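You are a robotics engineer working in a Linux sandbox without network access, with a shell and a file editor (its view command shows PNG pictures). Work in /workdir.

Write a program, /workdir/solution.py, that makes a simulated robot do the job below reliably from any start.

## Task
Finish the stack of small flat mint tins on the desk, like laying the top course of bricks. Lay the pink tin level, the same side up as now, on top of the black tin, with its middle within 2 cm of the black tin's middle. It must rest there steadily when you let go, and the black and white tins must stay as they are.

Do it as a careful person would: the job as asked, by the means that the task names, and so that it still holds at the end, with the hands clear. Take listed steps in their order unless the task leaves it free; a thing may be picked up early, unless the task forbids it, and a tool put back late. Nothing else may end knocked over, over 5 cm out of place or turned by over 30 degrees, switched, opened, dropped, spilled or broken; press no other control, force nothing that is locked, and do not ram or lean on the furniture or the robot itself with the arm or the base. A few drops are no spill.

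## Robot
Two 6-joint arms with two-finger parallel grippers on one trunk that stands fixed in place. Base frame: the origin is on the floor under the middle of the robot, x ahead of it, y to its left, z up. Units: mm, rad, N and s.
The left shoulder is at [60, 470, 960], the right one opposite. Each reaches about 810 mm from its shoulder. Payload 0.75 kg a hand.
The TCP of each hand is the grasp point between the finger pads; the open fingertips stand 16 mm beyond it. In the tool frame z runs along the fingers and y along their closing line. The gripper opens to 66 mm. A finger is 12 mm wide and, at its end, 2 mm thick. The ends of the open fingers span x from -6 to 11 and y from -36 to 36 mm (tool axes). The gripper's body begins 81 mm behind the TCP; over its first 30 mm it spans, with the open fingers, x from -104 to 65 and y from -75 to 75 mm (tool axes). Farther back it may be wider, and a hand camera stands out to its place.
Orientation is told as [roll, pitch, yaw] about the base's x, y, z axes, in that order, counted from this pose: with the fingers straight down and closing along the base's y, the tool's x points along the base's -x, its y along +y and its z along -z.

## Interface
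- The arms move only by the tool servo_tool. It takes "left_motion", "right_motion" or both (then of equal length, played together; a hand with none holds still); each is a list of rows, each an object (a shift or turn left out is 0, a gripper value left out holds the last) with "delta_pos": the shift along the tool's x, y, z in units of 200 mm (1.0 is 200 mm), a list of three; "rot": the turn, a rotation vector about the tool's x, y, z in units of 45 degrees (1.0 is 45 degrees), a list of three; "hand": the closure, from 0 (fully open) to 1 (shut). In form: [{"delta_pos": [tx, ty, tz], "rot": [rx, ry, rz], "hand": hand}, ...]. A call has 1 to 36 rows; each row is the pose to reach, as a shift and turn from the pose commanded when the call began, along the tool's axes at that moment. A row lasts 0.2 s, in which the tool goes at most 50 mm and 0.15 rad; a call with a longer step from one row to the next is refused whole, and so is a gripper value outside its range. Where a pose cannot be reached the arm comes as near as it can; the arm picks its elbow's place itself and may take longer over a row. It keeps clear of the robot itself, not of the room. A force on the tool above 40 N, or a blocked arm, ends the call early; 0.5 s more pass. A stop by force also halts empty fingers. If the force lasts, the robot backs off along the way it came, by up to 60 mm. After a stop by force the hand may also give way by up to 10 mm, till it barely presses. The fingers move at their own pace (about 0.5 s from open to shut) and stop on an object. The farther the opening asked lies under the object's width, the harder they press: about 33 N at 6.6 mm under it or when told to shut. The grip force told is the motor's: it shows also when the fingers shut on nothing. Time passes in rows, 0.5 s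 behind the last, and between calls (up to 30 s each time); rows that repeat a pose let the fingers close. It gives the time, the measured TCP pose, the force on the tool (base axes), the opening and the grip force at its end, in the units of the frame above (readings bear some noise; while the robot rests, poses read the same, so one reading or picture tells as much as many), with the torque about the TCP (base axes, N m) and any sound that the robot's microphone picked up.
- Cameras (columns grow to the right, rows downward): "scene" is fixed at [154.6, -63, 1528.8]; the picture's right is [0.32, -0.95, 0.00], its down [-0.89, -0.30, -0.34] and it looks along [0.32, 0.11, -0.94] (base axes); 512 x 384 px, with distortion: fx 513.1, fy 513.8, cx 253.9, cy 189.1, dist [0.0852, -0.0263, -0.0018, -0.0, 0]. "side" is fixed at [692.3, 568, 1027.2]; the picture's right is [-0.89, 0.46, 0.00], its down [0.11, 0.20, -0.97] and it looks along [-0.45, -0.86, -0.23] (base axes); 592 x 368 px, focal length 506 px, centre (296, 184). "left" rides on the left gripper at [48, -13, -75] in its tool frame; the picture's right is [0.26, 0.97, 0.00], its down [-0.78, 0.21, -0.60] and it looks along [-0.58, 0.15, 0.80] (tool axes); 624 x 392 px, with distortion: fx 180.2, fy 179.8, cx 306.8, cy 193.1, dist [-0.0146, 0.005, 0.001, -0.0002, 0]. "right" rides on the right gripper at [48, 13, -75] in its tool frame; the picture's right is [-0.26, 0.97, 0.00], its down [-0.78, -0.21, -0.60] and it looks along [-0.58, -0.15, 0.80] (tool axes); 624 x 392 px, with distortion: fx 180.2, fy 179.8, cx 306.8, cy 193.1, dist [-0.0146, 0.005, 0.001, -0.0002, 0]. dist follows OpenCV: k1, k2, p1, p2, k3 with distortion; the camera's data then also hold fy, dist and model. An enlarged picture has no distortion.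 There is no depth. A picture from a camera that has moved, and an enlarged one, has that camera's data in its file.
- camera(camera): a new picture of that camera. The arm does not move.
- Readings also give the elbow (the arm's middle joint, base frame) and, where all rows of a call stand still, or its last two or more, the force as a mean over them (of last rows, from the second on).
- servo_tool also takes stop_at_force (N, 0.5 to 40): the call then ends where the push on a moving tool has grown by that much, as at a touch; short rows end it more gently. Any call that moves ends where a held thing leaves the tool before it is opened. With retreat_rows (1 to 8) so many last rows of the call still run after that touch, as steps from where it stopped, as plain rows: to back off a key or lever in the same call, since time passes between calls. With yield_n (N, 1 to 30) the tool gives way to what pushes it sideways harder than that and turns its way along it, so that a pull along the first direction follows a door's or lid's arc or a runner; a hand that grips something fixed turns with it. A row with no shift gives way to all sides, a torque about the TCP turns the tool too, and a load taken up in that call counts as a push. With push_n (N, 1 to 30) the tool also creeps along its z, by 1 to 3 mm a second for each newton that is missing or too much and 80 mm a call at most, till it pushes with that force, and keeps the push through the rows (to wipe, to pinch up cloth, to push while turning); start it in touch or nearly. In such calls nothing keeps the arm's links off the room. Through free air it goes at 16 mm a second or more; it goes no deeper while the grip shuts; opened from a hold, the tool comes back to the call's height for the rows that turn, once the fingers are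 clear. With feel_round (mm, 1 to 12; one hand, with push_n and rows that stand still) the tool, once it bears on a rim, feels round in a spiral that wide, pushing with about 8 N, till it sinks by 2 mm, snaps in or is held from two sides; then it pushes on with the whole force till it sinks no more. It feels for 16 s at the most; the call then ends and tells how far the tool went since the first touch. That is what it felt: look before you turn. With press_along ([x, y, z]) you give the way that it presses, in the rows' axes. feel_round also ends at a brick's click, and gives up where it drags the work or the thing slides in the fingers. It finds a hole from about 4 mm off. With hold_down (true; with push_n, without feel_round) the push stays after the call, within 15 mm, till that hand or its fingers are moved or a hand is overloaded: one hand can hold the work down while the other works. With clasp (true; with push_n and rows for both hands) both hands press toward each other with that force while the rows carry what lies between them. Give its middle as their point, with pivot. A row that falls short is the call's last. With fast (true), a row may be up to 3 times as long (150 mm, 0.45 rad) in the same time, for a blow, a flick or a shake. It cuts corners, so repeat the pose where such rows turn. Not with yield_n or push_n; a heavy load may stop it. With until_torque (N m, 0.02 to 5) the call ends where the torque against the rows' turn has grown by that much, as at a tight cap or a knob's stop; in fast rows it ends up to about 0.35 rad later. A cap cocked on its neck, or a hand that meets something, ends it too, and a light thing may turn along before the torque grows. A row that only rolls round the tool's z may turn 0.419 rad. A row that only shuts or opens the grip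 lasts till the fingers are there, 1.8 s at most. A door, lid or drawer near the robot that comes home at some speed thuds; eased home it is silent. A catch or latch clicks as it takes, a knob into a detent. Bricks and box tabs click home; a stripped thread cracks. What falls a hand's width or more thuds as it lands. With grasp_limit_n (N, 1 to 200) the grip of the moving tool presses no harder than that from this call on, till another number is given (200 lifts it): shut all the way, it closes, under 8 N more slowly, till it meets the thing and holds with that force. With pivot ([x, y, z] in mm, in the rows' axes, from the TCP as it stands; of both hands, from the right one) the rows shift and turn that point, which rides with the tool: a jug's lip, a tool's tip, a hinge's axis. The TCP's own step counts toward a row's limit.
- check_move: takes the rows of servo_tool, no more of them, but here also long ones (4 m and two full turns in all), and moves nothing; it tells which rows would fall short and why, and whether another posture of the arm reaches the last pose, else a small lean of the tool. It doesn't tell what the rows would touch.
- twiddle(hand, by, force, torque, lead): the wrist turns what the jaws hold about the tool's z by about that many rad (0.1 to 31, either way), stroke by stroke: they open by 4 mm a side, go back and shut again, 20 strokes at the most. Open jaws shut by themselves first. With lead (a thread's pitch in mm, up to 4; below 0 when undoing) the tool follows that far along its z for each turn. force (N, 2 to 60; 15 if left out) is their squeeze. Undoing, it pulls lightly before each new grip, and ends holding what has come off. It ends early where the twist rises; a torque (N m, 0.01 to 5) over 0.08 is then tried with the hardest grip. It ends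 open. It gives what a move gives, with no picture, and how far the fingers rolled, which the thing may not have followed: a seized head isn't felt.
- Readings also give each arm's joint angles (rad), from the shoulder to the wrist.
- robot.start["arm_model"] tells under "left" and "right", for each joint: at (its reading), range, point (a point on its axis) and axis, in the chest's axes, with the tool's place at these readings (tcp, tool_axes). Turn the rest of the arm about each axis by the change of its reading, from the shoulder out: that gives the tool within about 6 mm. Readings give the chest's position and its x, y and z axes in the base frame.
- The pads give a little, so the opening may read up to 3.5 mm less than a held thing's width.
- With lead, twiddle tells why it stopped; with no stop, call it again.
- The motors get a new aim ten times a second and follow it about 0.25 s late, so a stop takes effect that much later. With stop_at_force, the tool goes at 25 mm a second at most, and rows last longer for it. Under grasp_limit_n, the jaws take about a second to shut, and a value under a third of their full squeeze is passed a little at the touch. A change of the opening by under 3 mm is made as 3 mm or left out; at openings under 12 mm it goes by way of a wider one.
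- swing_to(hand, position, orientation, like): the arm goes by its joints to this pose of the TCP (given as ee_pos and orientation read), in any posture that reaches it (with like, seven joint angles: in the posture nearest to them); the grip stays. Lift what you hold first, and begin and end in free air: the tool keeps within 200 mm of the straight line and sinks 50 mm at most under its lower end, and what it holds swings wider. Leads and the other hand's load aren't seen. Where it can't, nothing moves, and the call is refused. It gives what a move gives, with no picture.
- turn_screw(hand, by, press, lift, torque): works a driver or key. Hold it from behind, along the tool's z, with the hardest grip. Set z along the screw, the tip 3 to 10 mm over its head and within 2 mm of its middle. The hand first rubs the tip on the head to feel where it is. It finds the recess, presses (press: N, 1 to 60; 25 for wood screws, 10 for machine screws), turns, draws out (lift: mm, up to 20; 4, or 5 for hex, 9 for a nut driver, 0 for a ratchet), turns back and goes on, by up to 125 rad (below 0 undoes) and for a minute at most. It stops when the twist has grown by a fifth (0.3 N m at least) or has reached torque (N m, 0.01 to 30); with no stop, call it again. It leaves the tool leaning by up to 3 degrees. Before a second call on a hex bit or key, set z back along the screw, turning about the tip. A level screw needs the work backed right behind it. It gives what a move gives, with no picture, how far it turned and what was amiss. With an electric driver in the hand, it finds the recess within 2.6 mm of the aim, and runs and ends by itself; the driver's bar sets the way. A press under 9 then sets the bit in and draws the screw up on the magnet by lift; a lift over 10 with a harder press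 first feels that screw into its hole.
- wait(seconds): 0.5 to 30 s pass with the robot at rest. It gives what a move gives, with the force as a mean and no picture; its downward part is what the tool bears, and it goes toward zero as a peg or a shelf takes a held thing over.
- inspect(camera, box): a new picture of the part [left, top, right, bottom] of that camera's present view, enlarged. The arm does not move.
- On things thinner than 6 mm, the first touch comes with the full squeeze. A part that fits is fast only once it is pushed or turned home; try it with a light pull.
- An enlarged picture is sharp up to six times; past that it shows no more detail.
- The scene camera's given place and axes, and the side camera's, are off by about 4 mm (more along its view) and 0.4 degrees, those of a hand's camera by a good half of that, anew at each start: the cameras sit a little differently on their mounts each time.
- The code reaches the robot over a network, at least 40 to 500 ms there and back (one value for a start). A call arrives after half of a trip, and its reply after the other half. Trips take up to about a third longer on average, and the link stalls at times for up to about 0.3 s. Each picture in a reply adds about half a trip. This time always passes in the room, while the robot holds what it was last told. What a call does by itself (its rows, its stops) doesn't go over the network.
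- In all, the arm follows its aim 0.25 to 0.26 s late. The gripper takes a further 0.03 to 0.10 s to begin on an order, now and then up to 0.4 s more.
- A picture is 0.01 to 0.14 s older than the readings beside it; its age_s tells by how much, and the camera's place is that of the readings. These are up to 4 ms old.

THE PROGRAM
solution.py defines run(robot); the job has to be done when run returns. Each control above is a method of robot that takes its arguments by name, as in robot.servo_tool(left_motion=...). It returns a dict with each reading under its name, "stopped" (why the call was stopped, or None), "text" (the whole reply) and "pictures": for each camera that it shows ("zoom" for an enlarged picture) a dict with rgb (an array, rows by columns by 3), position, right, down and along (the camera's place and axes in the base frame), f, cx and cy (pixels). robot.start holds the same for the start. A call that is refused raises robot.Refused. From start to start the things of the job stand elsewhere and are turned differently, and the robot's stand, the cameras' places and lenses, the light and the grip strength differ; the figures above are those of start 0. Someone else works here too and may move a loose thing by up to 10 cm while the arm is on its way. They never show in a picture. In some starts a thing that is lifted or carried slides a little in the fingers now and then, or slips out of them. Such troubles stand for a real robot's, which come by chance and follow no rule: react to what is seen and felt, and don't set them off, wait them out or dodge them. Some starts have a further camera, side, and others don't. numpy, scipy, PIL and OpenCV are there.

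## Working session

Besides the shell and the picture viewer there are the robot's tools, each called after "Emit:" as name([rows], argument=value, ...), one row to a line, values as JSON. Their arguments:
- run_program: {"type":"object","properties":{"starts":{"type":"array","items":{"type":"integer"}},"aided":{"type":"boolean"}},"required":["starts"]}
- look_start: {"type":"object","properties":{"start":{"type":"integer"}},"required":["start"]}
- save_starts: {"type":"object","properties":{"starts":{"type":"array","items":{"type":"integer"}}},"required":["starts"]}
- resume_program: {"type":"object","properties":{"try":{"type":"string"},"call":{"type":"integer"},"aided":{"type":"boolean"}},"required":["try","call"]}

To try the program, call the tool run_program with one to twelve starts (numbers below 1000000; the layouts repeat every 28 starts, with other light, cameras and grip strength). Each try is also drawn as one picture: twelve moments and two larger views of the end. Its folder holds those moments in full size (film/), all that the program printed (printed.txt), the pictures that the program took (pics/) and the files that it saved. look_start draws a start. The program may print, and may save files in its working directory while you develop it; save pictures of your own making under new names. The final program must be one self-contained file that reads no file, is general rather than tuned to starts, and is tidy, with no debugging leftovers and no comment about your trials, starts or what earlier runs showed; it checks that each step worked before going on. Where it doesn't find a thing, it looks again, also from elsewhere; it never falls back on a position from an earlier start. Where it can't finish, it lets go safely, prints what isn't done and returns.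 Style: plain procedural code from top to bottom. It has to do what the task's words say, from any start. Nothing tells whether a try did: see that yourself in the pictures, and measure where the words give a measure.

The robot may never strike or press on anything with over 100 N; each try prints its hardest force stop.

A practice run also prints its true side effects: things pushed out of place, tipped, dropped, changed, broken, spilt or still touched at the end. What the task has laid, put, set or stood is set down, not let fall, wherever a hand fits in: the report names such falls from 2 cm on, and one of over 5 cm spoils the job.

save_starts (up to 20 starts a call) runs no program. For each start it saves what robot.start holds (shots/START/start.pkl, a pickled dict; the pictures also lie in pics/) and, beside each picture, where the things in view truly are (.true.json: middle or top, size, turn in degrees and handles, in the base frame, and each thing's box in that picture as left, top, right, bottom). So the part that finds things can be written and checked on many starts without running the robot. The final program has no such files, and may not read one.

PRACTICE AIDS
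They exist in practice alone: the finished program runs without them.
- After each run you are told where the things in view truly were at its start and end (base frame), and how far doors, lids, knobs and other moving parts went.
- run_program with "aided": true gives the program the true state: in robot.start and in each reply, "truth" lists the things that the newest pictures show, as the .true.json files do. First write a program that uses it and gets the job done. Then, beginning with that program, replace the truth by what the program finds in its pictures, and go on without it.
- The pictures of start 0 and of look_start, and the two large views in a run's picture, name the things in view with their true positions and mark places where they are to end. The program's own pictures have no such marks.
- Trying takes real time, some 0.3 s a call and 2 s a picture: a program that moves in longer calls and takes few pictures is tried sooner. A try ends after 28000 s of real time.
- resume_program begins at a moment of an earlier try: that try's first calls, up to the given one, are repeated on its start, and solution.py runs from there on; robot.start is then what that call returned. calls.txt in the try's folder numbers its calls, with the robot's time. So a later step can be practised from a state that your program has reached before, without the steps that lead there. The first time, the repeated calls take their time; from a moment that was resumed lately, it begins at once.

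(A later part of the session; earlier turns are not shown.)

View /workdir/v/r_a.png

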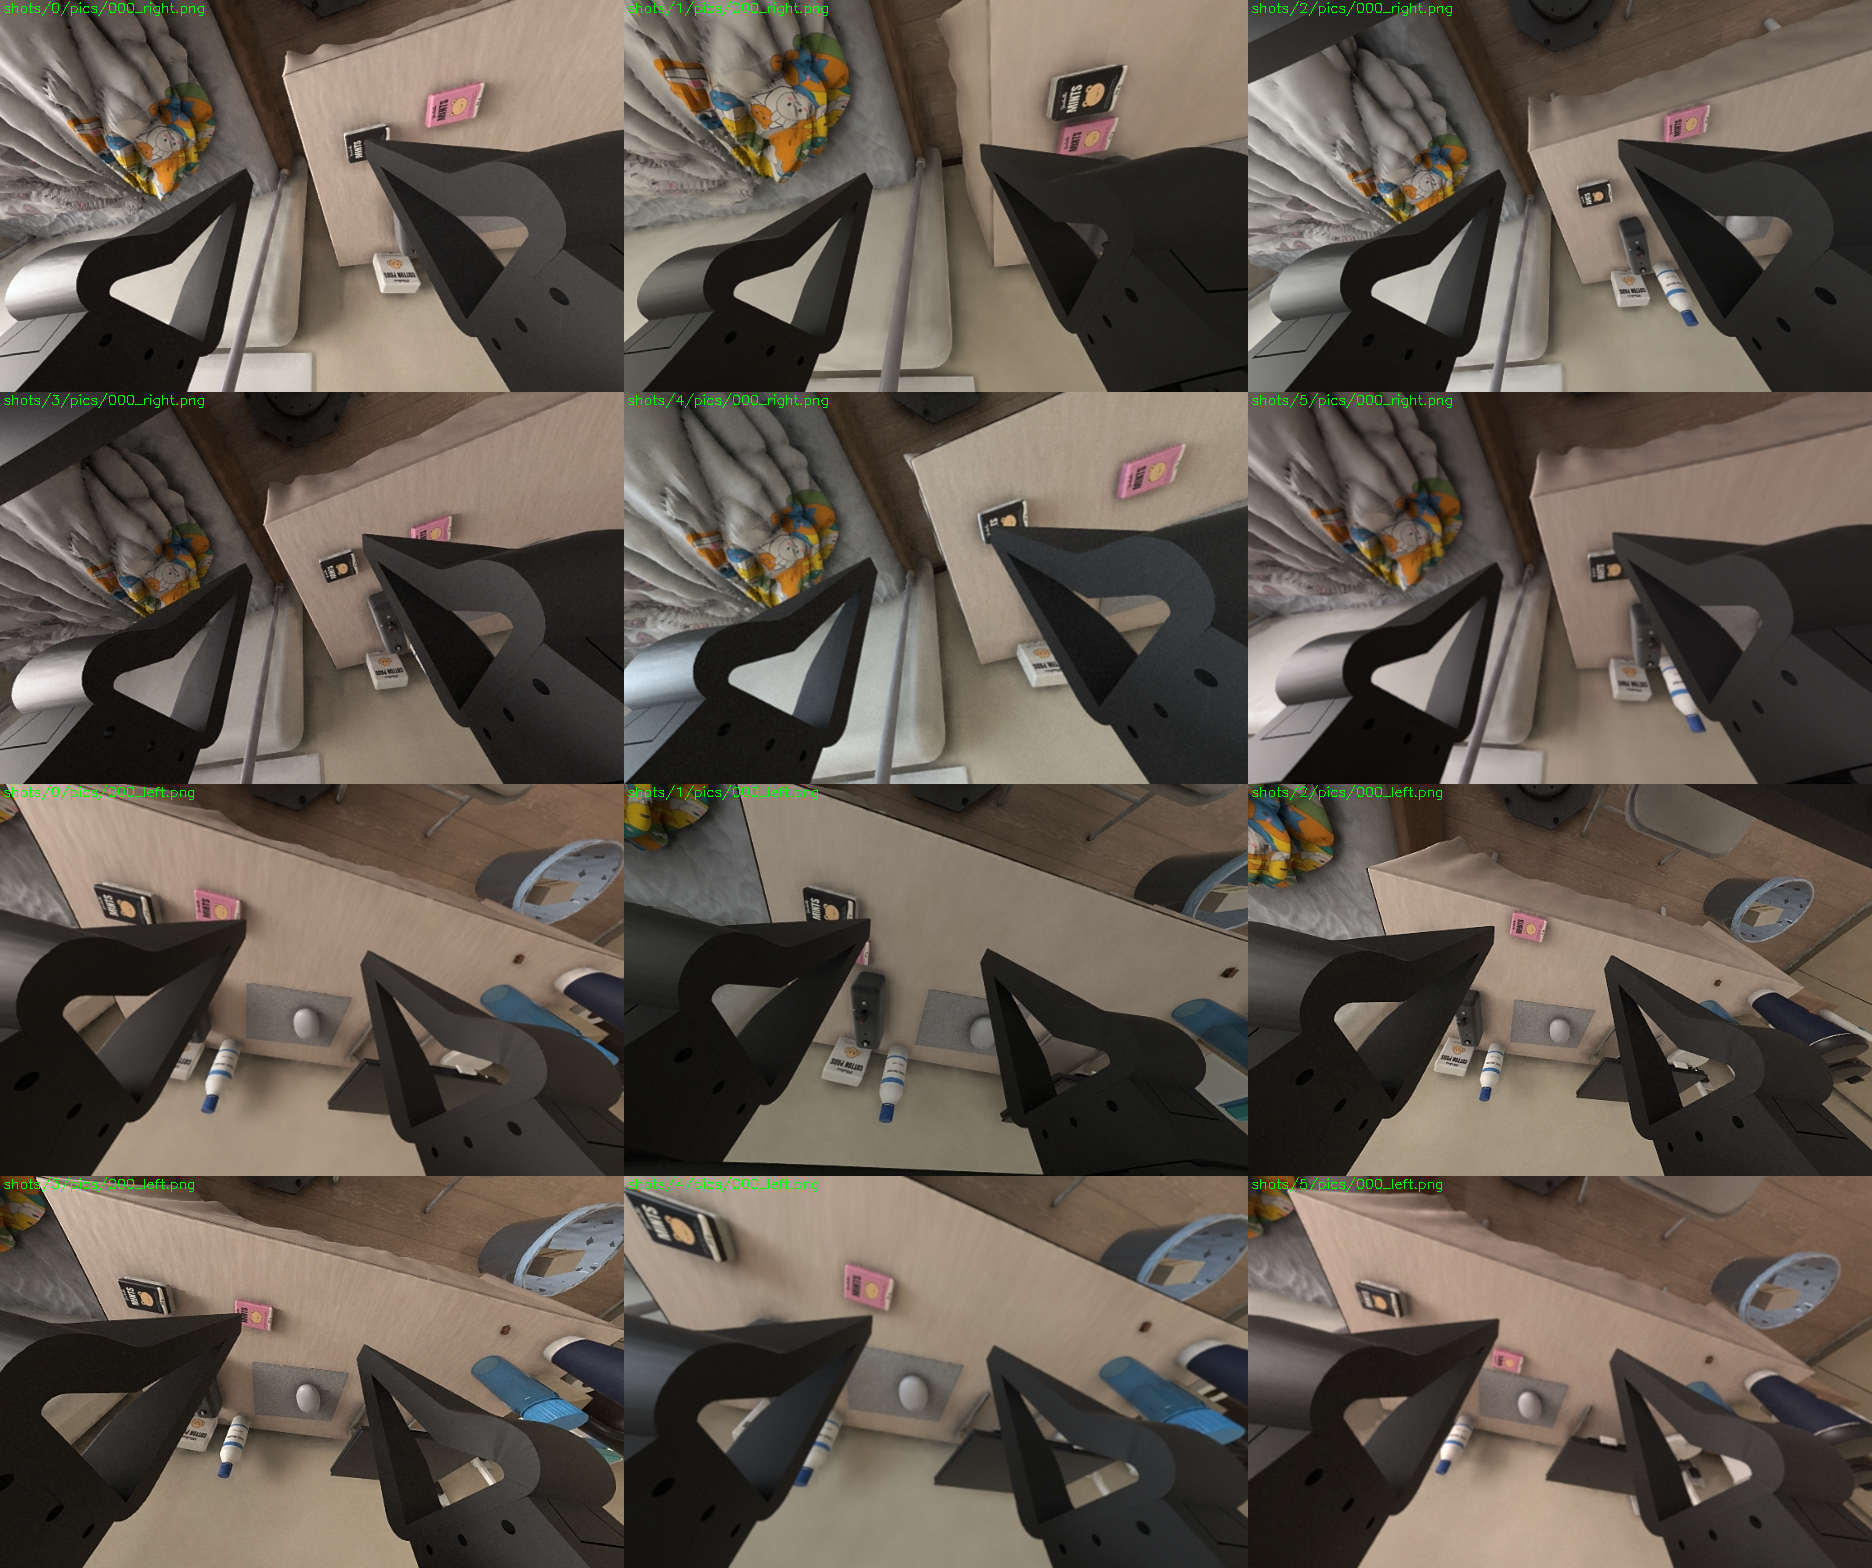

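View /workdir/v/side.png

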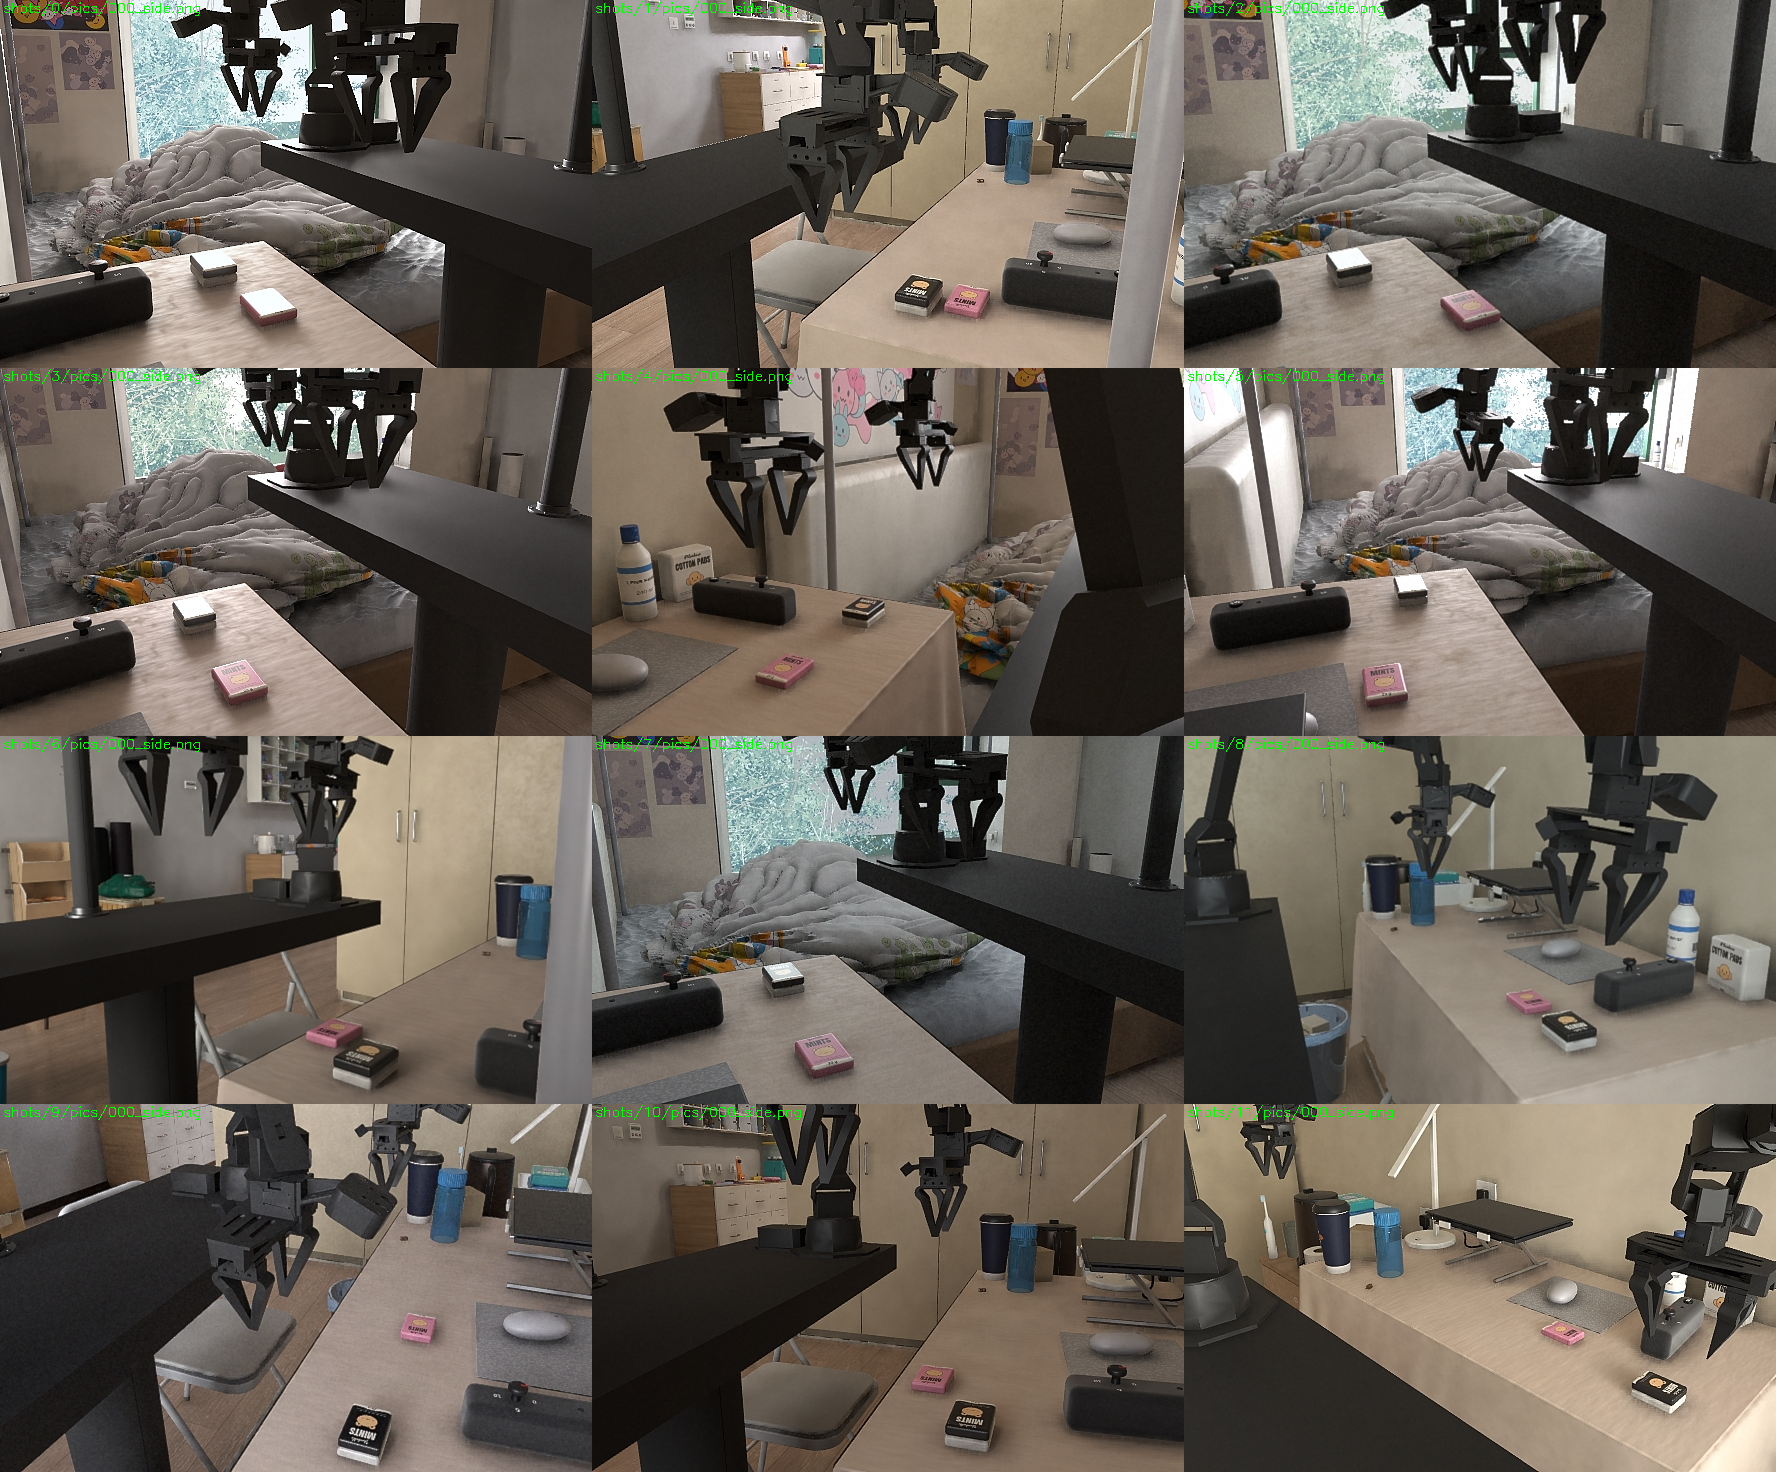

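Emit:
save_starts(starts=[20,21,22,23,24,25,26,27,28,29,30,31,32,33,34,35,36,37,38,39])

```text
shots/20: start.pkl, pics/000_scene.true.json, pics/000_right.true.json, pics/000_left.true.json, pics/000_side.true.json
shots/21: start.pkl, pics/000_scene.true.json, pics/000_right.true.json, pics/000_left.true.json, pics/000_side.true.json
shots/22: start.pkl, pics/000_scene.true.json, pics/000_right.true.json, pics/000_left.true.json, pics/000_side.true.json
shots/23: start.pkl, pics/000_scene.true.json, pics/000_right.true.json, pics/000_left.true.json, pics/000_side.true.json
shots/24: start.pkl, pics/000_scene.true.json, pics/000_right.true.json, pics/000_left.true.json, pics/000_side.true.json
shots/25: start.pkl, pics/000_scene.true.json, pics/000_right.true.json, pics/000_left.true.json, pics/000_side.true.json
shots/26: start.pkl, pics/000_scene.true.json, pics/000_right.true.json, pics/000_left.true.json, pics/000_side.true.json
shots/27: start.pkl, pics/000_scene.true.json, pics/000_right.true.json, pics/000_left.true.json, pics/000_side.true.json
shots/28: start.pkl, pics/000_scene.true.json, pics/000_right.true.json, pics/000_left.true.json, pics/000_side.true.json
shots/29: start.pkl, pics/000_scene.true.json, pics/000_right.true.json, pics/000_left.true.json, pics/000_side.true.json
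shots/30: start.pkl, pics/000_scene.true.json, pics/000_right.true.json, pics/000_left.true.json, pics/000_side.true.json
shots/31: start.pkl, pics/000_scene.true.json, pics/000_right.true.json, pics/000_left.true.json, pics/000_side.true.json
shots/32: start.pkl, pics/000_scene.true.json, pics/000_right.true.json, pics/000_left.true.json, pics/000_side.true.json
shots/33: start.pkl, pics/000_scene.true.json, pics/000_right.true.json, pics/000_left.true.json, pics/000_side.true.json
shots/34: start.pkl, pics/000_scene.true.json, pics/000_right.true.json, pics/000_left.true.json, pics/000_side.true.json
shots/35: start.pkl, pics/000_scene.true.json, pics/000_right.true.json, pics/000_left.true.json, pics/000_side.true.json
shots/36: start.pkl, pics/000_scene.true.json, pics/000_right.true.json, pics/000_left.true.json, pics/000_side.true.json
shots/37: start.pkl, pics/000_scene.true.json, pics/000_right.true.json, pics/000_left.true.json, pics/000_side.true.json
shots/38: start.pkl, pics/000_scene.true.json, pics/000_right.true.json, pics/000_left.true.json, pics/000_side.true.json
shots/39: start.pkl, pics/000_scene.true.json, pics/000_right.true.json, pics/000_left.true.json, pics/000_side.true.json
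```

```bash
cd /workdir; cat > summ.py <<'E'
import pickle,json,glob,os,sys
import numpy as np
from scipy.spatial.transform import Rotation as Ro
np.set_printoptions(precision=2,suppress=True,linewidth=200)
for s in sorted(int(x) for x in os.listdir('shots')):
    if len(sys.argv)>1 and s<int(sys.argv[1]): continue
    d=pickle.load(open(f'shots/{s}/start.pkl','rb'))
    th={}
    for f in glob.glob(f'shots/{s}/pics/*.true.json'):
        for t in json.load(open(f))['things']:
            th[(t['name'],tuple(t['centre']))]=t
    R=Ro.from_euler('xyz',d['right_orientation']).as_matrix()@np.diag([-1,1,-1])
    p=d['pictures']['right']
    print(s,len(d['pictures']),[(t['centre'],t['yaw']) for t in th.values() if 'tin' in t['name']][:2],R.T@(p['position']-d['right_ee_pos']),R.T@p['along'],p['f'],p['cx'],[int(x) for x in d['left_ee_pos']+d['right_ee_pos']])
E
python summ.py 18
```

```text
18 4 [([422.0, 169.0, 732.0], 180.0), ([480.0, -90.0, 746.0], 180.0)] [ 47.58  12.45 -75.  ] [-0.58 -0.15  0.8 ] 180.2 306.8 [414, 252, 1022, 402, -111, 954]
19 4 [([472.0, 108.0, 732.0], 180.0), ([530.0, -90.0, 746.0], 180.0)] [ 47.77  12.81 -74.63] [-0.58 -0.15  0.8 ] 180.2 306.8 [447, 249, 947, 332, -122, 1011]
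20 4 [([507.0, 188.0, 732.0], -180.0), ([480.0, -90.0, 746.0], -180.0)] [ 47.9   12.71 -74.72] [-0.58 -0.15  0.8 ] 180.2 306.8 [361, 210, 1006, 340, -99, 1028]
21 4 [([517.0, 208.0, 732.0], 180.0), ([530.0, -90.0, 746.0], 180.0)] [ 48.06  12.65 -74.93] [-0.58 -0.15  0.8 ] 180.2 306.8 [436, 261, 995, 343, -84, 993]
22 4 [([410.0, 113.0, 732.0], 180.0), ([530.0, -90.0, 746.0], 180.0)] [ 48.1   12.26 -75.  ] [-0.58 -0.15  0.8 ] 180.2 306.8 [317, 156, 1022, 377, -180, 992]
23 4 [([499.0, 10.0, 732.0], 180.0), ([480.0, -90.0, 746.0], 180.0)] [ 47.8   12.63 -74.69] [-0.58 -0.15  0.8 ] 180.2 306.8 [329, 129, 1005, 377, -179, 969]
24 4 [([547.0, 131.0, 732.0], 180.0), ([530.0, -90.0, 746.0], 180.0)] [ 47.87  12.58 -75.  ] [-0.58 -0.15  0.8 ] 180.2 306.8 [370, 194, 990, 326, -137, 993]
25 4 [([517.0, 107.0, 732.0], 180.0), ([530.0, -90.0, 746.0], 180.0)] [ 47.98  12.42 -75.19] [-0.58 -0.15  0.8 ] 180.2 306.8 [371, 192, 965, 382, -169, 948]
26 4 [([534.0, 82.0, 732.0], 180.0), ([530.0, -90.0, 746.0], 180.0)] [ 48.27  12.53 -74.48] [-0.58 -0.15  0.8 ] 180.2 306.8 [385, 162, 964, 376, -181, 999]
27 4 [([534.0, 152.0, 732.0], 180.0), ([480.0, -90.0, 746.0], 180.0)] [ 48.1   12.5  -74.93] [-0.58 -0.15  0.8 ] 180.2 306.8 [325, 140, 989, 386, -159, 964]
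28 4 [([454.0, 42.0, 732.0], -180.0), ([480.0, -90.0, 746.0], -180.0)] [ 47.87  12.4  -74.73] [-0.58 -0.15  0.8 ] 180.2 306.8 [341, 94, 972, 322, -148, 1016]
29 4 [([545.0, -66.0, 732.0], 180.0), ([480.0, -90.0, 746.0], 180.0)] [ 47.85  12.37 -74.86] [-0.58 -0.15  0.8 ] 180.2 306.8 [348, 60, 971, 351, -226, 1008]
30 4 [([431.0, 94.0, 732.0], 180.0), ([530.0, -90.0, 746.0], 180.0)] [ 48.05  12.9  -74.73] [-0.58 -0.15  0.8 ] 180.2 306.8 [428, 219, 925, 334, -114, 991]
31 4 [([480.0, 97.0, 732.0], -180.0), ([480.0, -90.0, 746.0], -180.0)] [ 48.03  12.55 -74.99] [-0.58 -0.15  0.8 ] 180.2 306.8 [315, 161, 1033, 334, -117, 1018]
32 4 [([485.0, 129.0, 732.0], 180.0), ([480.0, -90.0, 746.0], 180.0)] [ 47.79  12.85 -75.07] [-0.58 -0.15  0.8 ] 180.2 306.8 [377, 179, 991, 392, -144, 971]
33 4 [([602.0, 166.0, 732.0], 180.0), ([530.0, -90.0, 746.0], 180.0)] [ 47.83  12.52 -75.18] [-0.58 -0.15  0.8 ] 180.2 306.8 [326, 136, 1021, 322, -145, 1003]
34 4 [([441.0, -20.0, 732.0], -180.0), ([530.0, -90.0, 746.0], -180.0)] [ 47.65  12.82 -74.89] [-0.58 -0.15  0.8 ] 180.2 306.8 [410, 80, 954, 438, -237, 967]
35 4 [([546.0, 137.0, 732.0], 180.0), ([530.0, -90.0, 746.0], 180.0)] [ 47.9   12.58 -74.86] [-0.58 -0.15  0.8 ] 180.2 306.8 [322, 145, 1015, 339, -101, 1017]
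36 4 [([536.0, 39.0, 732.0], 180.0), ([530.0, -90.0, 746.0], 180.0)] [ 48.17  12.7  -74.83] [-0.58 -0.15  0.8 ] 180.2 306.8 [321, 149, 1030, 325, -140, 1016]
37 4 [([500.0, 193.0, 732.0], 180.0), ([480.0, -90.0, 746.0], 180.0)] [ 48.15  12.71 -74.72] [-0.58 -0.15  0.8 ] 180.2 306.8 [467, 311, 981, 328, -133, 1007]
38 4 [([405.0, 39.0, 732.0], 180.0), ([480.0, -90.0, 746.0], 180.0)] [ 47.82  12.63 -74.88] [-0.58 -0.15  0.8 ] 180.2 306.8 [342, 89, 973, 329, -127, 1007]
39 4 [([589.0, 141.0, 732.0], -180.0), ([530.0, -90.0, 746.0], -180.0)] [ 47.72  12.43 -74.84] [-0.58 -0.15  0.8 ] 180.2 306.8 [329, 131, 1023, 398, -124, 949]
```

```bash
cd /workdir; mkdir -p dev; cat > dev/lib0.py <<'E'
import pickle, time
import numpy as np, cv2
from scipy.spatial.transform import Rotation as Ro
np.set_printoptions(precision=2,suppress=True,linewidth=200)
DOWN=np.diag([-1.,1,-1])
LOG=[]
S={}
def note(r,tag):
    S['last']=r if 'left_ee_pos' in r else S['last']
    LOG.append((tag,r)); return r
def pose(h):
    r=S['last']; return np.array(r[h+'_ee_pos']), Ro.from_euler('xyz',r[h+'_orientation']).as_matrix()@DOWN
def rows_to(dp,rv,step=30,rstep=0.12,hand=None,hold=1):
    n=int(max(1,np.ceil(np.linalg.norm(dp)/step),np.ceil(np.linalg.norm(rv)/rstep)))
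    rows=[{'delta_pos':list(dp*k/n/200),'rot':list(rv*k/n/(np.pi/4))} for k in list(range(1,n+1))+[n]*hold]
    if hand is not None:
        for r in rows: r['hand']=hand
    return rows
def move(robot,h,p,R=None,tag='move',step=30,hand=None,hold=1,**kw):
    p0,R0=pose(h)
    R=R0 if R is None else R
    rows=rows_to(R0.T@(np.array(p)-p0),Ro.from_matrix(R0.T@R).as_rotvec(),step,hand=hand,hold=hold)
    r=note(robot.servo_tool(**{h+'_motion':rows},**kw),tag)
    p1,R1=pose(h)
    print(len(LOG),tag,h,'t',r['clock'],'at',p1,'err',p1-p,np.degrees(Ro.from_matrix(R1@R.T).as_rotvec()),'F',r[h+'_force'],'gap',r[h+'_finger_gap'],r[h+'_grasp_force'],'q',r[h+'_joint angles'],r['stopped'],list(r.get('pictures',{})))
    return r
def rel(robot,h,d,tag='rel',step=30,hand=None,hold=1,**kw):
    return move(robot,h,pose(h)[0]+np.array(d,float),None,tag,step,hand,hold,**kw)
def grip_R(h,tilt):
    s=1 if h=='left' else -1
    return Ro.from_euler('x',-s*tilt,degrees=True).as_matrix()@Ro.from_euler('z',s*90,degrees=True).as_matrix()@DOWN
def proj(c,P):
    d=np.array(P,float)-c['position']; z=d@c['along']
    return np.array([c['cx']+c['f']*(d@c['right'])/z, c['cy']+c['f']*(d@c['down'])/z])
def zoom(robot,cam,P,half,tag):
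    c=robot.start['pictures'][cam]; u,v=proj(c,P); H,W=c['rgb'].shape[:2]
    box=[int(max(0,u-half)),int(max(0,v-half*0.75)),int(min(W,u+half)),int(min(H,v+half*.75))]
    return note(robot.inspect(camera=cam,box=box),tag)
def save():
    pickle.dump(LOG,open('log.pkl','wb'))
E
cat > dev/e1.py <<'E'
def run(robot):
    note(robot.start,'start')
    tins=[t for t in robot.start['truth'] if t['name']=='mint tin'] if isinstance(robot.start['truth'],list) else None
    print(robot.start['truth'])
    pink=np.array(tins[0]['centre']); black=np.array(tins[1]['centre'])
    try:
        r=move(robot,'right',[300,-380,1000]); print(r['text'])
        note(robot.camera(camera='scene'),'scene'); print(LOG[-1][1]['text'],LOG[-1][1].keys())
        h='left'; R=grip_R(h,15)
        move(robot,h,pink+[0,0,150],R)
        move(robot,h,pink+[0,0,150],R)
        note(robot.camera(camera=h),'hand')
        move(robot,h,pink+[0,0,80],R)
        move(robot,h,pink+[0,0,80],R)
        note(robot.camera(camera=h),'hand')
        r=note(robot.inspect(camera=h,box=[200,60,420,225]),'handzoom'); print(r['text'],{k:(v if k!='rgb' else v.shape) for k,v in r['pictures']['zoom'].items()})
        zoom(robot,'side',pink+[0,0,120],150,'sidezoom')
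        zoom(robot,'scene',black,60,'scenezoom')
        move(robot,h,pink+[0,0,45],R)
        move(robot,h,pink+[0,0,45],R)
        note(robot.camera(camera=h),'hand')
        r=note(robot.inspect(camera=h,box=[180,60,440,300]),'handzoom');print({k:(v if k!='rgb' else v.shape) for k,v in r['pictures']['zoom'].items()})
        zoom(robot,'side',pink+[0,0,40],60,'sidezoom')
        for d in ([2,0,0],[2,0,0],[2,0,0],[2,0,0],[-2,0,0],[-2,0,0],[-2,0,0],[-2,0,0],[0,2,0],[0,2,0],[0,2,0],[0,-2,0],[0,-2,0],[0,-2,0],[0,0,2],[0,0,2],[0,0,2],[0,0,2],[0,0,2],[0,0,2],[0,0,-2],[0,0,-2],[0,0,-2],[0,0,-2],[0,0,-2],[0,0,-2]):
            rel(robot,h,d,str(d))
        for g in (0.1,0.25,0.5,1.0,0):
            rel(robot,h,[0,0,0],'grip',hand=g,hold=3)
            note(robot.camera(camera=h),'hand')
    finally:
        save()
E
cat dev/lib0.py dev/e1.py > solution.py
```

```text
(no output)
```

Emit:
run_program(starts=[0], aided=true)

```text
start 0: the program ran to its end; ended at 50 s after 52 calls; force stops 0; side effects: none; picture: runs/003_start0/film.png
truly, at the start (base frame, mm): mint tin middle [454.0, 42.0, 732.0], turned 180.0 degrees; mint tin middle [480.0, -90.0, 746.0], turned 180.0 degrees; mint tin middle [480.0, -90.0, 732.0], turned 180.0 degrees; portable speaker volume dial middle [640.0, -19.0, 796.0], turned to 0.0 degrees (shut 0.0, open 180.0); computer mouse middle [680.0, 250.0, 746.0], turned -160.0 degrees; mouse mat middle [690.0, 220.0, 726.0], turned -176.0 degrees; portable speaker middle [680.0, -15.0, 754.0], turned -175.0 degrees; portable speaker power button middle [740.0, -10.0, 786.0], slid to -0.0 (shut 0.0, open 2.0)
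truly, at the end (base frame, mm): mint tin middle [454.0, 42.0, 732.0], turned 180.0 degrees; mint tin middle [480.0, -90.0, 746.0], turned 180.0 degrees; mint tin middle [480.0, -90.0, 732.0], turned 180.0 degrees; portable speaker volume dial middle [640.0, -19.0, 796.0], turned to 0.0 degrees (shut 0.0, open 180.0); portable speaker middle [680.0, -15.0, 754.0], turned -175.0 degrees; portable speaker power button middle [740.0, -10.0, 786.0], slid to -0.0 (shut 0.0, open 2.0); mouse mat middle [690.0, 220.0, 726.0], turned -176.0 degrees; computer mouse middle [680.0, 250.0, 746.0], turned -160.0 degrees; lens rinse bottle middle [840.0, 70.0, 807.0], turned -100.0 degrees; cotton pad box middle [850.0, -50.0, 772.0], turned -100.0 degrees
truly, parts that move: portable speaker volume dial turns from 0 (shut) to 180 (open) degrees: 0 at the start, 0 to 0 on the way, 0 at the end; portable speaker power button slides from 0 (shut) to 2 (open) mm: -0 at the start, -0 to -0 on the way, -0 at the end
.096, 0.229, 0.977, 2.217] None []
35 [0, 0, 2] left t 32.0 at [449.9  48.3 762.1] err [-0.4  0.3 -2.1] [ 0.11  0.11 -0.03] F [-2.5, 4.1, -5.7] gap 66.0 0.1 q [0.759, 0.935, 0.0, 1.096, 0.227, 0.981, 2.218] None []
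36 [0, 0, 2] left t 33.1 at [449.7  49.  762. ] err [-0.2  0.7 -2.1] [0.06 0.17 0.02] F [-0.8, 0.4, -5.9] gap 66.0 0.1 q [0.759, 0.935, 0.0, 1.096, 0.227, 0.983, 2.22] None []
37 [0, 0, 2] left t 34.1 at [449.1  49.1 761.9] err [-0.6  0.1 -2.1] [0.17 0.11 0.03] F [2.8, -1.8, -8.5] gap 66.0 0.2 q [0.759, 0.935, 0.0, 1.096, 0.227, 0.986, 2.22] None []
38 [0, 0, -2] left t 35.1 at [448.7  48.7 761.9] err [-0.4 -0.4  2. ] [0. 0. 0.] F [-1.6, 1.7, -6.3] gap 66.0 0.2 q [0.761, 0.935, 0.0, 1.096, 0.227, 0.986, 2.222] None []
39 [0, 0, -2] left t 36.2 at [449.   48.2 762.5] err [ 0.3 -0.5  2.6] [-0.06 -0.11 -0.03] F [-3.6, 3.4, -3.8] gap 66.0 0.1 q [0.761, 0.935, 0.0, 1.094, 0.227, 0.986, 2.222] None []
40 [0, 0, -2] left t 37.2 at [449.   48.2 762.5] err [0. 0. 2.] [0. 0. 0.] F [-0.3, 0.4, -3.2] gap 66.0 0.2 q [0.761, 0.935, 0.0, 1.094, 0.227, 0.986, 2.222] None []
41 [0, 0, -2] left t 38.2 at [449.9  47.4 763.5] err [ 0.9 -0.8  3. ] [-0.17 -0.11 -0.03] F [-5.4, 7.0, -1.2] gap 66.0 0.1 q [0.761, 0.935, 0.0, 1.091, 0.227, 0.986, 2.222] None []
42 [0, 0, -2] left t 39.3 at [451.1  46.6 763.7] err [ 1.2 -0.8  2.2] [-0.23 -0.34  0.08] F [4.2, -3.3, -3.0] gap 66.0 0.1 q [0.761, 0.935, 0.0, 1.091, 0.227, 0.979, 2.222] None []
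43 [0, 0, -2] left t 40.3 at [451.5  46.4 763.7] err [ 0.4 -0.2  2. ] [-0.11 -0.11  0.03] F [-5.2, 6.2, -1.0] gap 66.0 0.1 q [0.761, 0.935, 0.0, 1.091, 0.227, 0.976, 2.222] None []
44 grip left t 41.9 at [451.7  46.  764.1] err [ 0.2 -0.4  0.4] [-0.06 -0.   -0.  ] F [-9.2, 9.3, -0.2] gap 59.0 0.2 q [0.761, 0.935, 0.0, 1.089, 0.227, 0.976, 2.222] None []
46 grip left t 43.8 at [452.2  45.6 764.2] err [ 0.5 -0.4  0.1] [-0.11 -0.22  0.05] F [5.8, -3.2, -0.9] gap 50.0 0.1 q [0.761, 0.935, 0.0, 1.089, 0.227, 0.972, 2.222] None []
48 grip left t 45.6 at [452.7  45.3 764.4] err [ 0.5 -0.3  0.2] [-0.11 -0.11  0.03] F [4.2, -4.2, -1.2] gap 33.0 0.0 q [0.761, 0.935, 0.0, 1.089, 0.227, 0.97, 2.222] None []
50 grip left t 47.4 at [452.5  45.1 764.5] err [-0.2 -0.2  0.1] [-0.06 -0.    0.  ] F [-4.0, 5.0, -0.9] gap 0.0 25.7 q [0.761, 0.935, 0.0, 1.089, 0.229, 0.97, 2.22] None []
52 grip left t 49.8 at [452.4  44.5 764.6] err [-0.1 -0.6  0.1] [-0.12  0.11 -0.03] F [4.7, -4.7, 0.3] gap 66.0 0.0 q [0.761, 0.935, 0.0, 1.089, 0.232, 0.969, 2.218] None []
```

```bash
cd /workdir; ls runs/003_start0 runs/003_start0/pics; cut -c1-330 runs/003_start0/printed.txt
```

```text
runs/003_start0:
calls.txt
film
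film.png
log.pkl
pics
printed.txt
solution.py

runs/003_start0/pics:
000_left.json
000_left.png
000_right.json
000_right.png
000_scene.json
000_scene.png
000_side.json
000_side.png
002_scene.json
002_scene.png
005_left.json
005_left.png
009_left.json
009_left.png
010_zoom.json
010_zoom.png
011_zoom.json
011_zoom.png
012_zoom.json
012_zoom.png
015_left.json
015_left.png
016_zoom.json
016_zoom.png
017_zoom.json
017_zoom.png
051_left.json
051_left.png
053_left.json
053_left.png
056_left.json
056_left.png
058_left.json
058_left.png
060_left.json
060_left.png
[{'name': 'mint tin', 'centre': [454.0, 42.0, 732.0], 'size': [50.0, 70.0, 14.0], 'yaw': 180.0, 'tilt': 0, 'foot_top_z': [725.0, 739.0]}, {'name': 'mint tin', 'centre': [480.0, -90.0, 746.0], 'size': [50.0, 70.0, 14.0], 'yaw': 180.0, 'tilt': 0, 'foot_top_z': [739.0, 753.0]}, {'name': 'mint tin', 'centre': [480.0, -90.0, 732.0], 
2 move right t 2.4 at [ 303.  -377.1  998.1] err [ 3.   2.9 -1.9] [ 0.34  0.11 -0.  ] F [12.0, 7.1, 2.0] gap 66.0 0.1 q [0.367, -0.293, 0.0, 2.087, 0.0, 1.361, 0.365] None []
clock: 2.4
left_ee_pos: [382.4, 169.2, 960.2]
left_orientation: [0.009, 0.009, -0.002]
left_force: [-2.9, 2.3, -1.7]
left_wrist_torque: [-0.23, -0.29, 0.08]
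left_finger_gap: 66.0
left_grasp_force: 0.0
left_joint angles: [0.75, 0.319, 0.0, 1.473, 0.0, 1.361, 0.747]
left_elbow: [170.0, 366.8, 1226.1]
right_ee_pos: [303.0, -377.1, 998.1]
right_orientation: [-0.005, 0.012, 0.0]
right_force: [12.0, 7.1, 2.0]
right_wrist_torque: [0.0, -0.4, -0.04]
right_finger_gap: 66.0
right_grasp_force: 0.1
right_joint angles: [0.367, -0.293, 0.0, 2.087, 0.0, 1.361, 0.365]
right_elbow: [31.9, -481.1, 1264.0]
right joints allow a turn about the tool's z of: [2.618, -3.316]
chest position: [0.1, 0.0, 960.0]
chest axes: [[1.0, 0.0, 0.0], [0.0, 1.0, 0.0], [0.0, 0.0, 1.0]]
taken dict_keys(['stopped', 'text', 'taken', 'truth', 'pictures'])
4 move left t 6.2 at [453.8  44.9 886. ] err [-0.2  2.9  4. ] [ 0.1  -0.11 -0.42] F [-15.8, 15.0, -0.6] gap 66.0 0.0 q [0.759, 0.752, 0.0, 1.018, 0.202, 1.197, 2.265] None []
5 move left t 7.3 at [454.   41.3 882.7] err [ 0.  -0.7  0.7] [0.1  0.   0.13] F [-15.0, 15.9, -0.5] gap 66.0 0.1 q [0.763, 0.768, 0.0, 1.0, 0.201, 1.197, 2.278] None []
7 move left t 8.9 at [455.6  38.9 816.5] err [ 1.6 -3.1  4.5] [-0.7  -0.39  0.4 ] F [3.7, -2.8, 6.1] gap 66.0 0.0 q [0.764, 0.848, 0.0, 1.08, 0.223, 1.026, 2.243] None []
8 move left t 9.9 at [454.2  40.1 811.5] err [ 0.2 -1.9 -0.5] [-0.3  -0.11  0.04] F [2.5, -1.3, 3.8] gap 66.0 0.1 q [0.764, 0.853, 0.0, 1.086, 0.223, 1.023, 2.234] None []
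2.32 times; it has an f, cx and cy of its own {'position': array([466.5,  13.3, 895.6]), 'right': array([-0.97, -0.25,  0.06]), 'down': array([-0.21,  0.91,  0.37]), 'along': array([-0.15,  0.34, -0.93]), 'f': 418.9, 'cx': 304.2, 'cy': 313.9, 'age_s': 0.036, 'rgb': (388, 624, 3)}
13 move left t 11.9 at [453.   43.3 775.8] err [-1.   1.3 -1.2] [ 0.27 -0.   -0.1 ] F [0.3, -0.7, 5.3] gap 66.0 0.0 q [0.763, 0.908, 0.0, 1.107, 0.227, 0.96, 2.217] None []
14 move left t 12.9 at [452.8  43.3 773.9] err [-1.2  1.3 -3.1] [ 0.5   0.28 -0.18] F [-13.5, 12.2, 3.4] gap 66.0 0.1 q [0.763, 0.913, 0.0, 1.101, 0.227, 0.965, 2.217] None []
{'position': array([465.6,  15.3, 857.5]), 'right': array([-0.97, -0.25,  0.07]), 'down': array([-0.2 ,  0.9 ,  0.38]), 'along': array([-0.15,  0.36, -0.92]), 'f': 288.0, 'cx': 306.6, 'cy': 216.0, 'age_s': 0.033, 'rgb': (388, 624, 3)}
18 [2, 0, 0] left t 14.5 at [454.6  42.7 773.1] err [-0.2 -0.6 -0.8] [0. 0. 0.] F [-16.9, 15.4, 4.0] gap 66.0 0.0 q [0.761, 0.922, 0.0, 1.087, 0.227, 0.97, 2.217] None []
19 [2, 0, 0] left t 15.5 at [456.6  42.4 774. ] err [ 0.  -0.3  0.9] [-0.11  0.    0.11] F [-16.3, 15.3, 4.5] gap 66.0 0.1 q [0.759, 0.927, 0.0, 1.075, 0.227, 0.979, 2.217] None []
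20 [2, 0, 0] left t 16.6 at [458.2  42.5 774.6] err [-0.4  0.1  0.6] [-0.    0.11  0.03] F [-17.3, 16.6, 3.4] gap 66.0 0.1 q [0.756, 0.93, 0.0, 1.066, 0.227, 0.984, 2.217] None []
21 [2, 0, 0] left t 17.6 at [460.3  42.8 774.3] err [ 0.1  0.3 -0.3] [0.   0.   0.11] F [-17.4, 15.3, 3.5] gap 66.0 0.1 q [0.754, 0.935, 0.0, 1.056, 0.227, 0.99, 2.217] None []
22 [-2, 0, 0] left t 18.6 at [460.3  42.8 774.3] err [2. 0. 0.] [0. 0. 0.] F [1.9, -1.8, 2.6] gap 66.0 0.0 q [0.754, 0.935, 0.0, 1.056, 0.227, 0.99, 2.217] None []
23 [-2, 0, 0] left t 19.7 at [459.4  43.3 772.7] err [ 1.1  0.5 -1.6] [ 0.11  0.11 -0.03] F [6.0, -4.5, 3.1] gap 66.0 0.1 q [0.754, 0.935, 0.0, 1.061, 0.227, 0.986, 2.217] None []
24 [-2, 0, 0] left t 20.7 at [456.9  44.9 768.6] err [-0.5  1.6 -4.1] [0.29 0.28 0.04] F [9.4, -7.5, -0.4] gap 66.0 0.0 q [0.756, 0.935, 0.0, 1.075, 0.227, 0.981, 2.217] None []
25 [-2, 0, 0] left t 21.7 at [452.9  45.6 764.1] err [-2.   0.7 -4.5] [ 0.29  0.17 -0.16] F [11.0, -10.2, -1.2] gap 66.0 0.1 q [0.759, 0.935, 0.0, 1.091, 0.227, 0.97, 2.217] None []
26 [0, 2, 0] left t 22.8 at [451.5  47.5 761.8] err [-1.4 -0.1 -2.3] [0.23 0.22 0.06] F [13.4, -11.5, -2.3] gap 66.0 0.1 q [0.759, 0.935, 0.0, 1.098, 0.227, 0.967, 2.217] None []
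27 [0, 2, 0] left t 23.8 at [449.7  48.8 759. ] err [-1.8 -0.7 -2.8] [ 0.17  0.17 -0.04] F [13.7, -14.6, -3.8] gap 66.0 0.0 q [0.759, 0.935, 0.0, 1.108, 0.229, 0.963, 2.213] None []
28 [0, 2, 0] left t 24.8 at [449.   52.2 756.1] err [-0.7  1.4 -2.9] [ 0.34  0.34 -0.08] F [15.8, -15.8, -6.6] gap 66.0 0.1 q [0.756, 0.935, 0.0, 1.119, 0.229, 0.96, 2.208] None []
29 [0, -2, 0] left t 25.9 at [449.   52.2 756.1] err [0. 2. 0.] [0. 0. 0.] F [3.6, -3.5, -5.3] gap 66.0 0.1 q [0.756, 0.935, 0.0, 1.119, 0.229, 0.96, 2.208] None []
30 [0, -2, 0] left t 26.9 at [450.9  50.6 758.2] err [1.9 0.4 2.1] [-0.34 -0.28  0.07] F [-7.0, 6.4, -4.4] gap 66.0 0.0 q [0.756, 0.935, 0.0, 1.11, 0.229, 0.962, 2.208] None []
31 [0, -2, 0] left t 27.9 at [451.8  47.9 761.3] err [ 0.9 -0.7  3.1] [-0.29 -0.22  0.05] F [-8.4, 8.3, -2.6] gap 66.0 0.1 q [0.757, 0.935, 0.0, 1.1, 0.229, 0.965, 2.213] None []
32 [0, 0, 2] left t 28.9 at [450.9  47.4 761.4] err [-0.9 -0.5 -1.9] [ 0.11  0.11 -0.03] F [-7.7, 7.9, -2.7] gap 66.0 0.1 q [0.759, 0.935, 0.0, 1.1, 0.229, 0.969, 2.215] None []
33 [0, 0, 2] left t 30.0 at [450.8  47.5 761.4] err [-0.1  0.1 -2. ] [0.11 0.11 0.09] F [-3.2, 3.7, -3.5] gap 66.0 0.1 q [0.759, 0.935, 0.0, 1.1, 0.229, 0.969, 2.217] None []
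34 [0, 0, 2] left t 31.0 at [450.3  48.  762.2] err [-0.5  0.5 -1.2] [ 0.17  0.17 -0.04] F [-4.0, 4.9, -4.9] gap 66.0 0.0 q [0.759, 0.935, 0.0, 1.096, 0.229, 0.977, 2.217] None []
35 [0, 0, 2] left t 32.0 at [449.9  48.3 762.1] err [-0.4  0.3 -2.1] [ 0.11  0.11 -0.03] F [-2.5, 4.1, -5.7] gap 66.0 0.1 q [0.759, 0.935, 0.0, 1.096, 0.227, 0.981, 2.218] None []
36 [0, 0, 2] left t 33.1 at [449.7  49.  762. ] err [-0.2  0.7 -2.1] [0.06 0.17 0.02] F [-0.8, 0.4, -5.9] gap 66.0 0.1 q [0.759, 0.935, 0.0, 1.096, 0.227, 0.983, 2.22] None []
37 [0, 0, 2] left t 34.1 at [449.1  49.1 761.9] err [-0.6  0.1 -2.1] [0.17 0.11 0.03] F [2.8, -1.8, -8.5] gap 66.0 0.2 q [0.759, 0.935, 0.0, 1.096, 0.227, 0.986, 2.22] None []
38 [0, 0, -2] left t 35.1 at [448.7  48.7 761.9] err [-0.4 -0.4  2. ] [0. 0. 0.] F [-1.6, 1.7, -6.3] gap 66.0 0.2 q [0.761, 0.935, 0.0, 1.096, 0.227, 0.986, 2.222] None []
39 [0, 0, -2] left t 36.2 at [449.   48.2 762.5] err [ 0.3 -0.5  2.6] [-0.06 -0.11 -0.03] F [-3.6, 3.4, -3.8] gap 66.0 0.1 q [0.761, 0.935, 0.0, 1.094, 0.227, 0.986, 2.222] None []
40 [0, 0, -2] left t 37.2 at [449.   48.2 762.5] err [0. 0. 2.] [0. 0. 0.] F [-0.3, 0.4, -3.2] gap 66.0 0.2 q [0.761, 0.935, 0.0, 1.094, 0.227, 0.986, 2.222] None []
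41 [0, 0, -2] left t 38.2 at [449.9  47.4 763.5] err [ 0.9 -0.8  3. ] [-0.17 -0.11 -0.03] F [-5.4, 7.0, -1.2] gap 66.0 0.1 q [0.761, 0.935, 0.0, 1.091, 0.227, 0.986, 2.222] None []
42 [0, 0, -2] left t 39.3 at [451.1  46.6 763.7] err [ 1.2 -0.8  2.2] [-0.23 -0.34  0.08] F [4.2, -3.3, -3.0] gap 66.0 0.1 q [0.761, 0.935, 0.0, 1.091, 0.227, 0.979, 2.222] None []
43 [0, 0, -2] left t 40.3 at [451.5  46.4 763.7] err [ 0.4 -0.2  2. ] [-0.11 -0.11  0.03] F [-5.2, 6.2, -1.0] gap 66.0 0.1 q [0.761, 0.935, 0.0, 1.091, 0.227, 0.976, 2.222] None []
44 grip left t 41.9 at [451.7  46.  764.1] err [ 0.2 -0.4  0.4] [-0.06 -0.   -0.  ] F [-9.2, 9.3, -0.2] gap 59.0 0.2 q [0.761, 0.935, 0.0, 1.089, 0.227, 0.976, 2.222] None []
46 grip left t 43.8 at [452.2  45.6 764.2] err [ 0.5 -0.4  0.1] [-0.11 -0.22  0.05] F [5.8, -3.2, -0.9] gap 50.0 0.1 q [0.761, 0.935, 0.0, 1.089, 0.227, 0.972, 2.222] None []
48 grip left t 45.6 at [452.7  45.3 764.4] err [ 0.5 -0.3  0.2] [-0.11 -0.11  0.03] F [4.2, -4.2, -1.2] gap 33.0 0.0 q [0.761, 0.935, 0.0, 1.089, 0.227, 0.97, 2.222] None []
50 grip left t 47.4 at [452.5  45.1 764.5] err [-0.2 -0.2  0.1] [-0.06 -0.    0.  ] F [-4.0, 5.0, -0.9] gap 0.0 25.7 q [0.761, 0.935, 0.0, 1.089, 0.229, 0.97, 2.22] None []
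52 grip left t 49.8 at [452.4  44.5 764.6] err [-0.1 -0.6  0.1] [-0.12  0.11 -0.03] F [4.7, -4.7, 0.3] gap 66.0 0.0 q [0.761, 0.935, 0.0, 1.089, 0.232, 0.969, 2.218] None []
```

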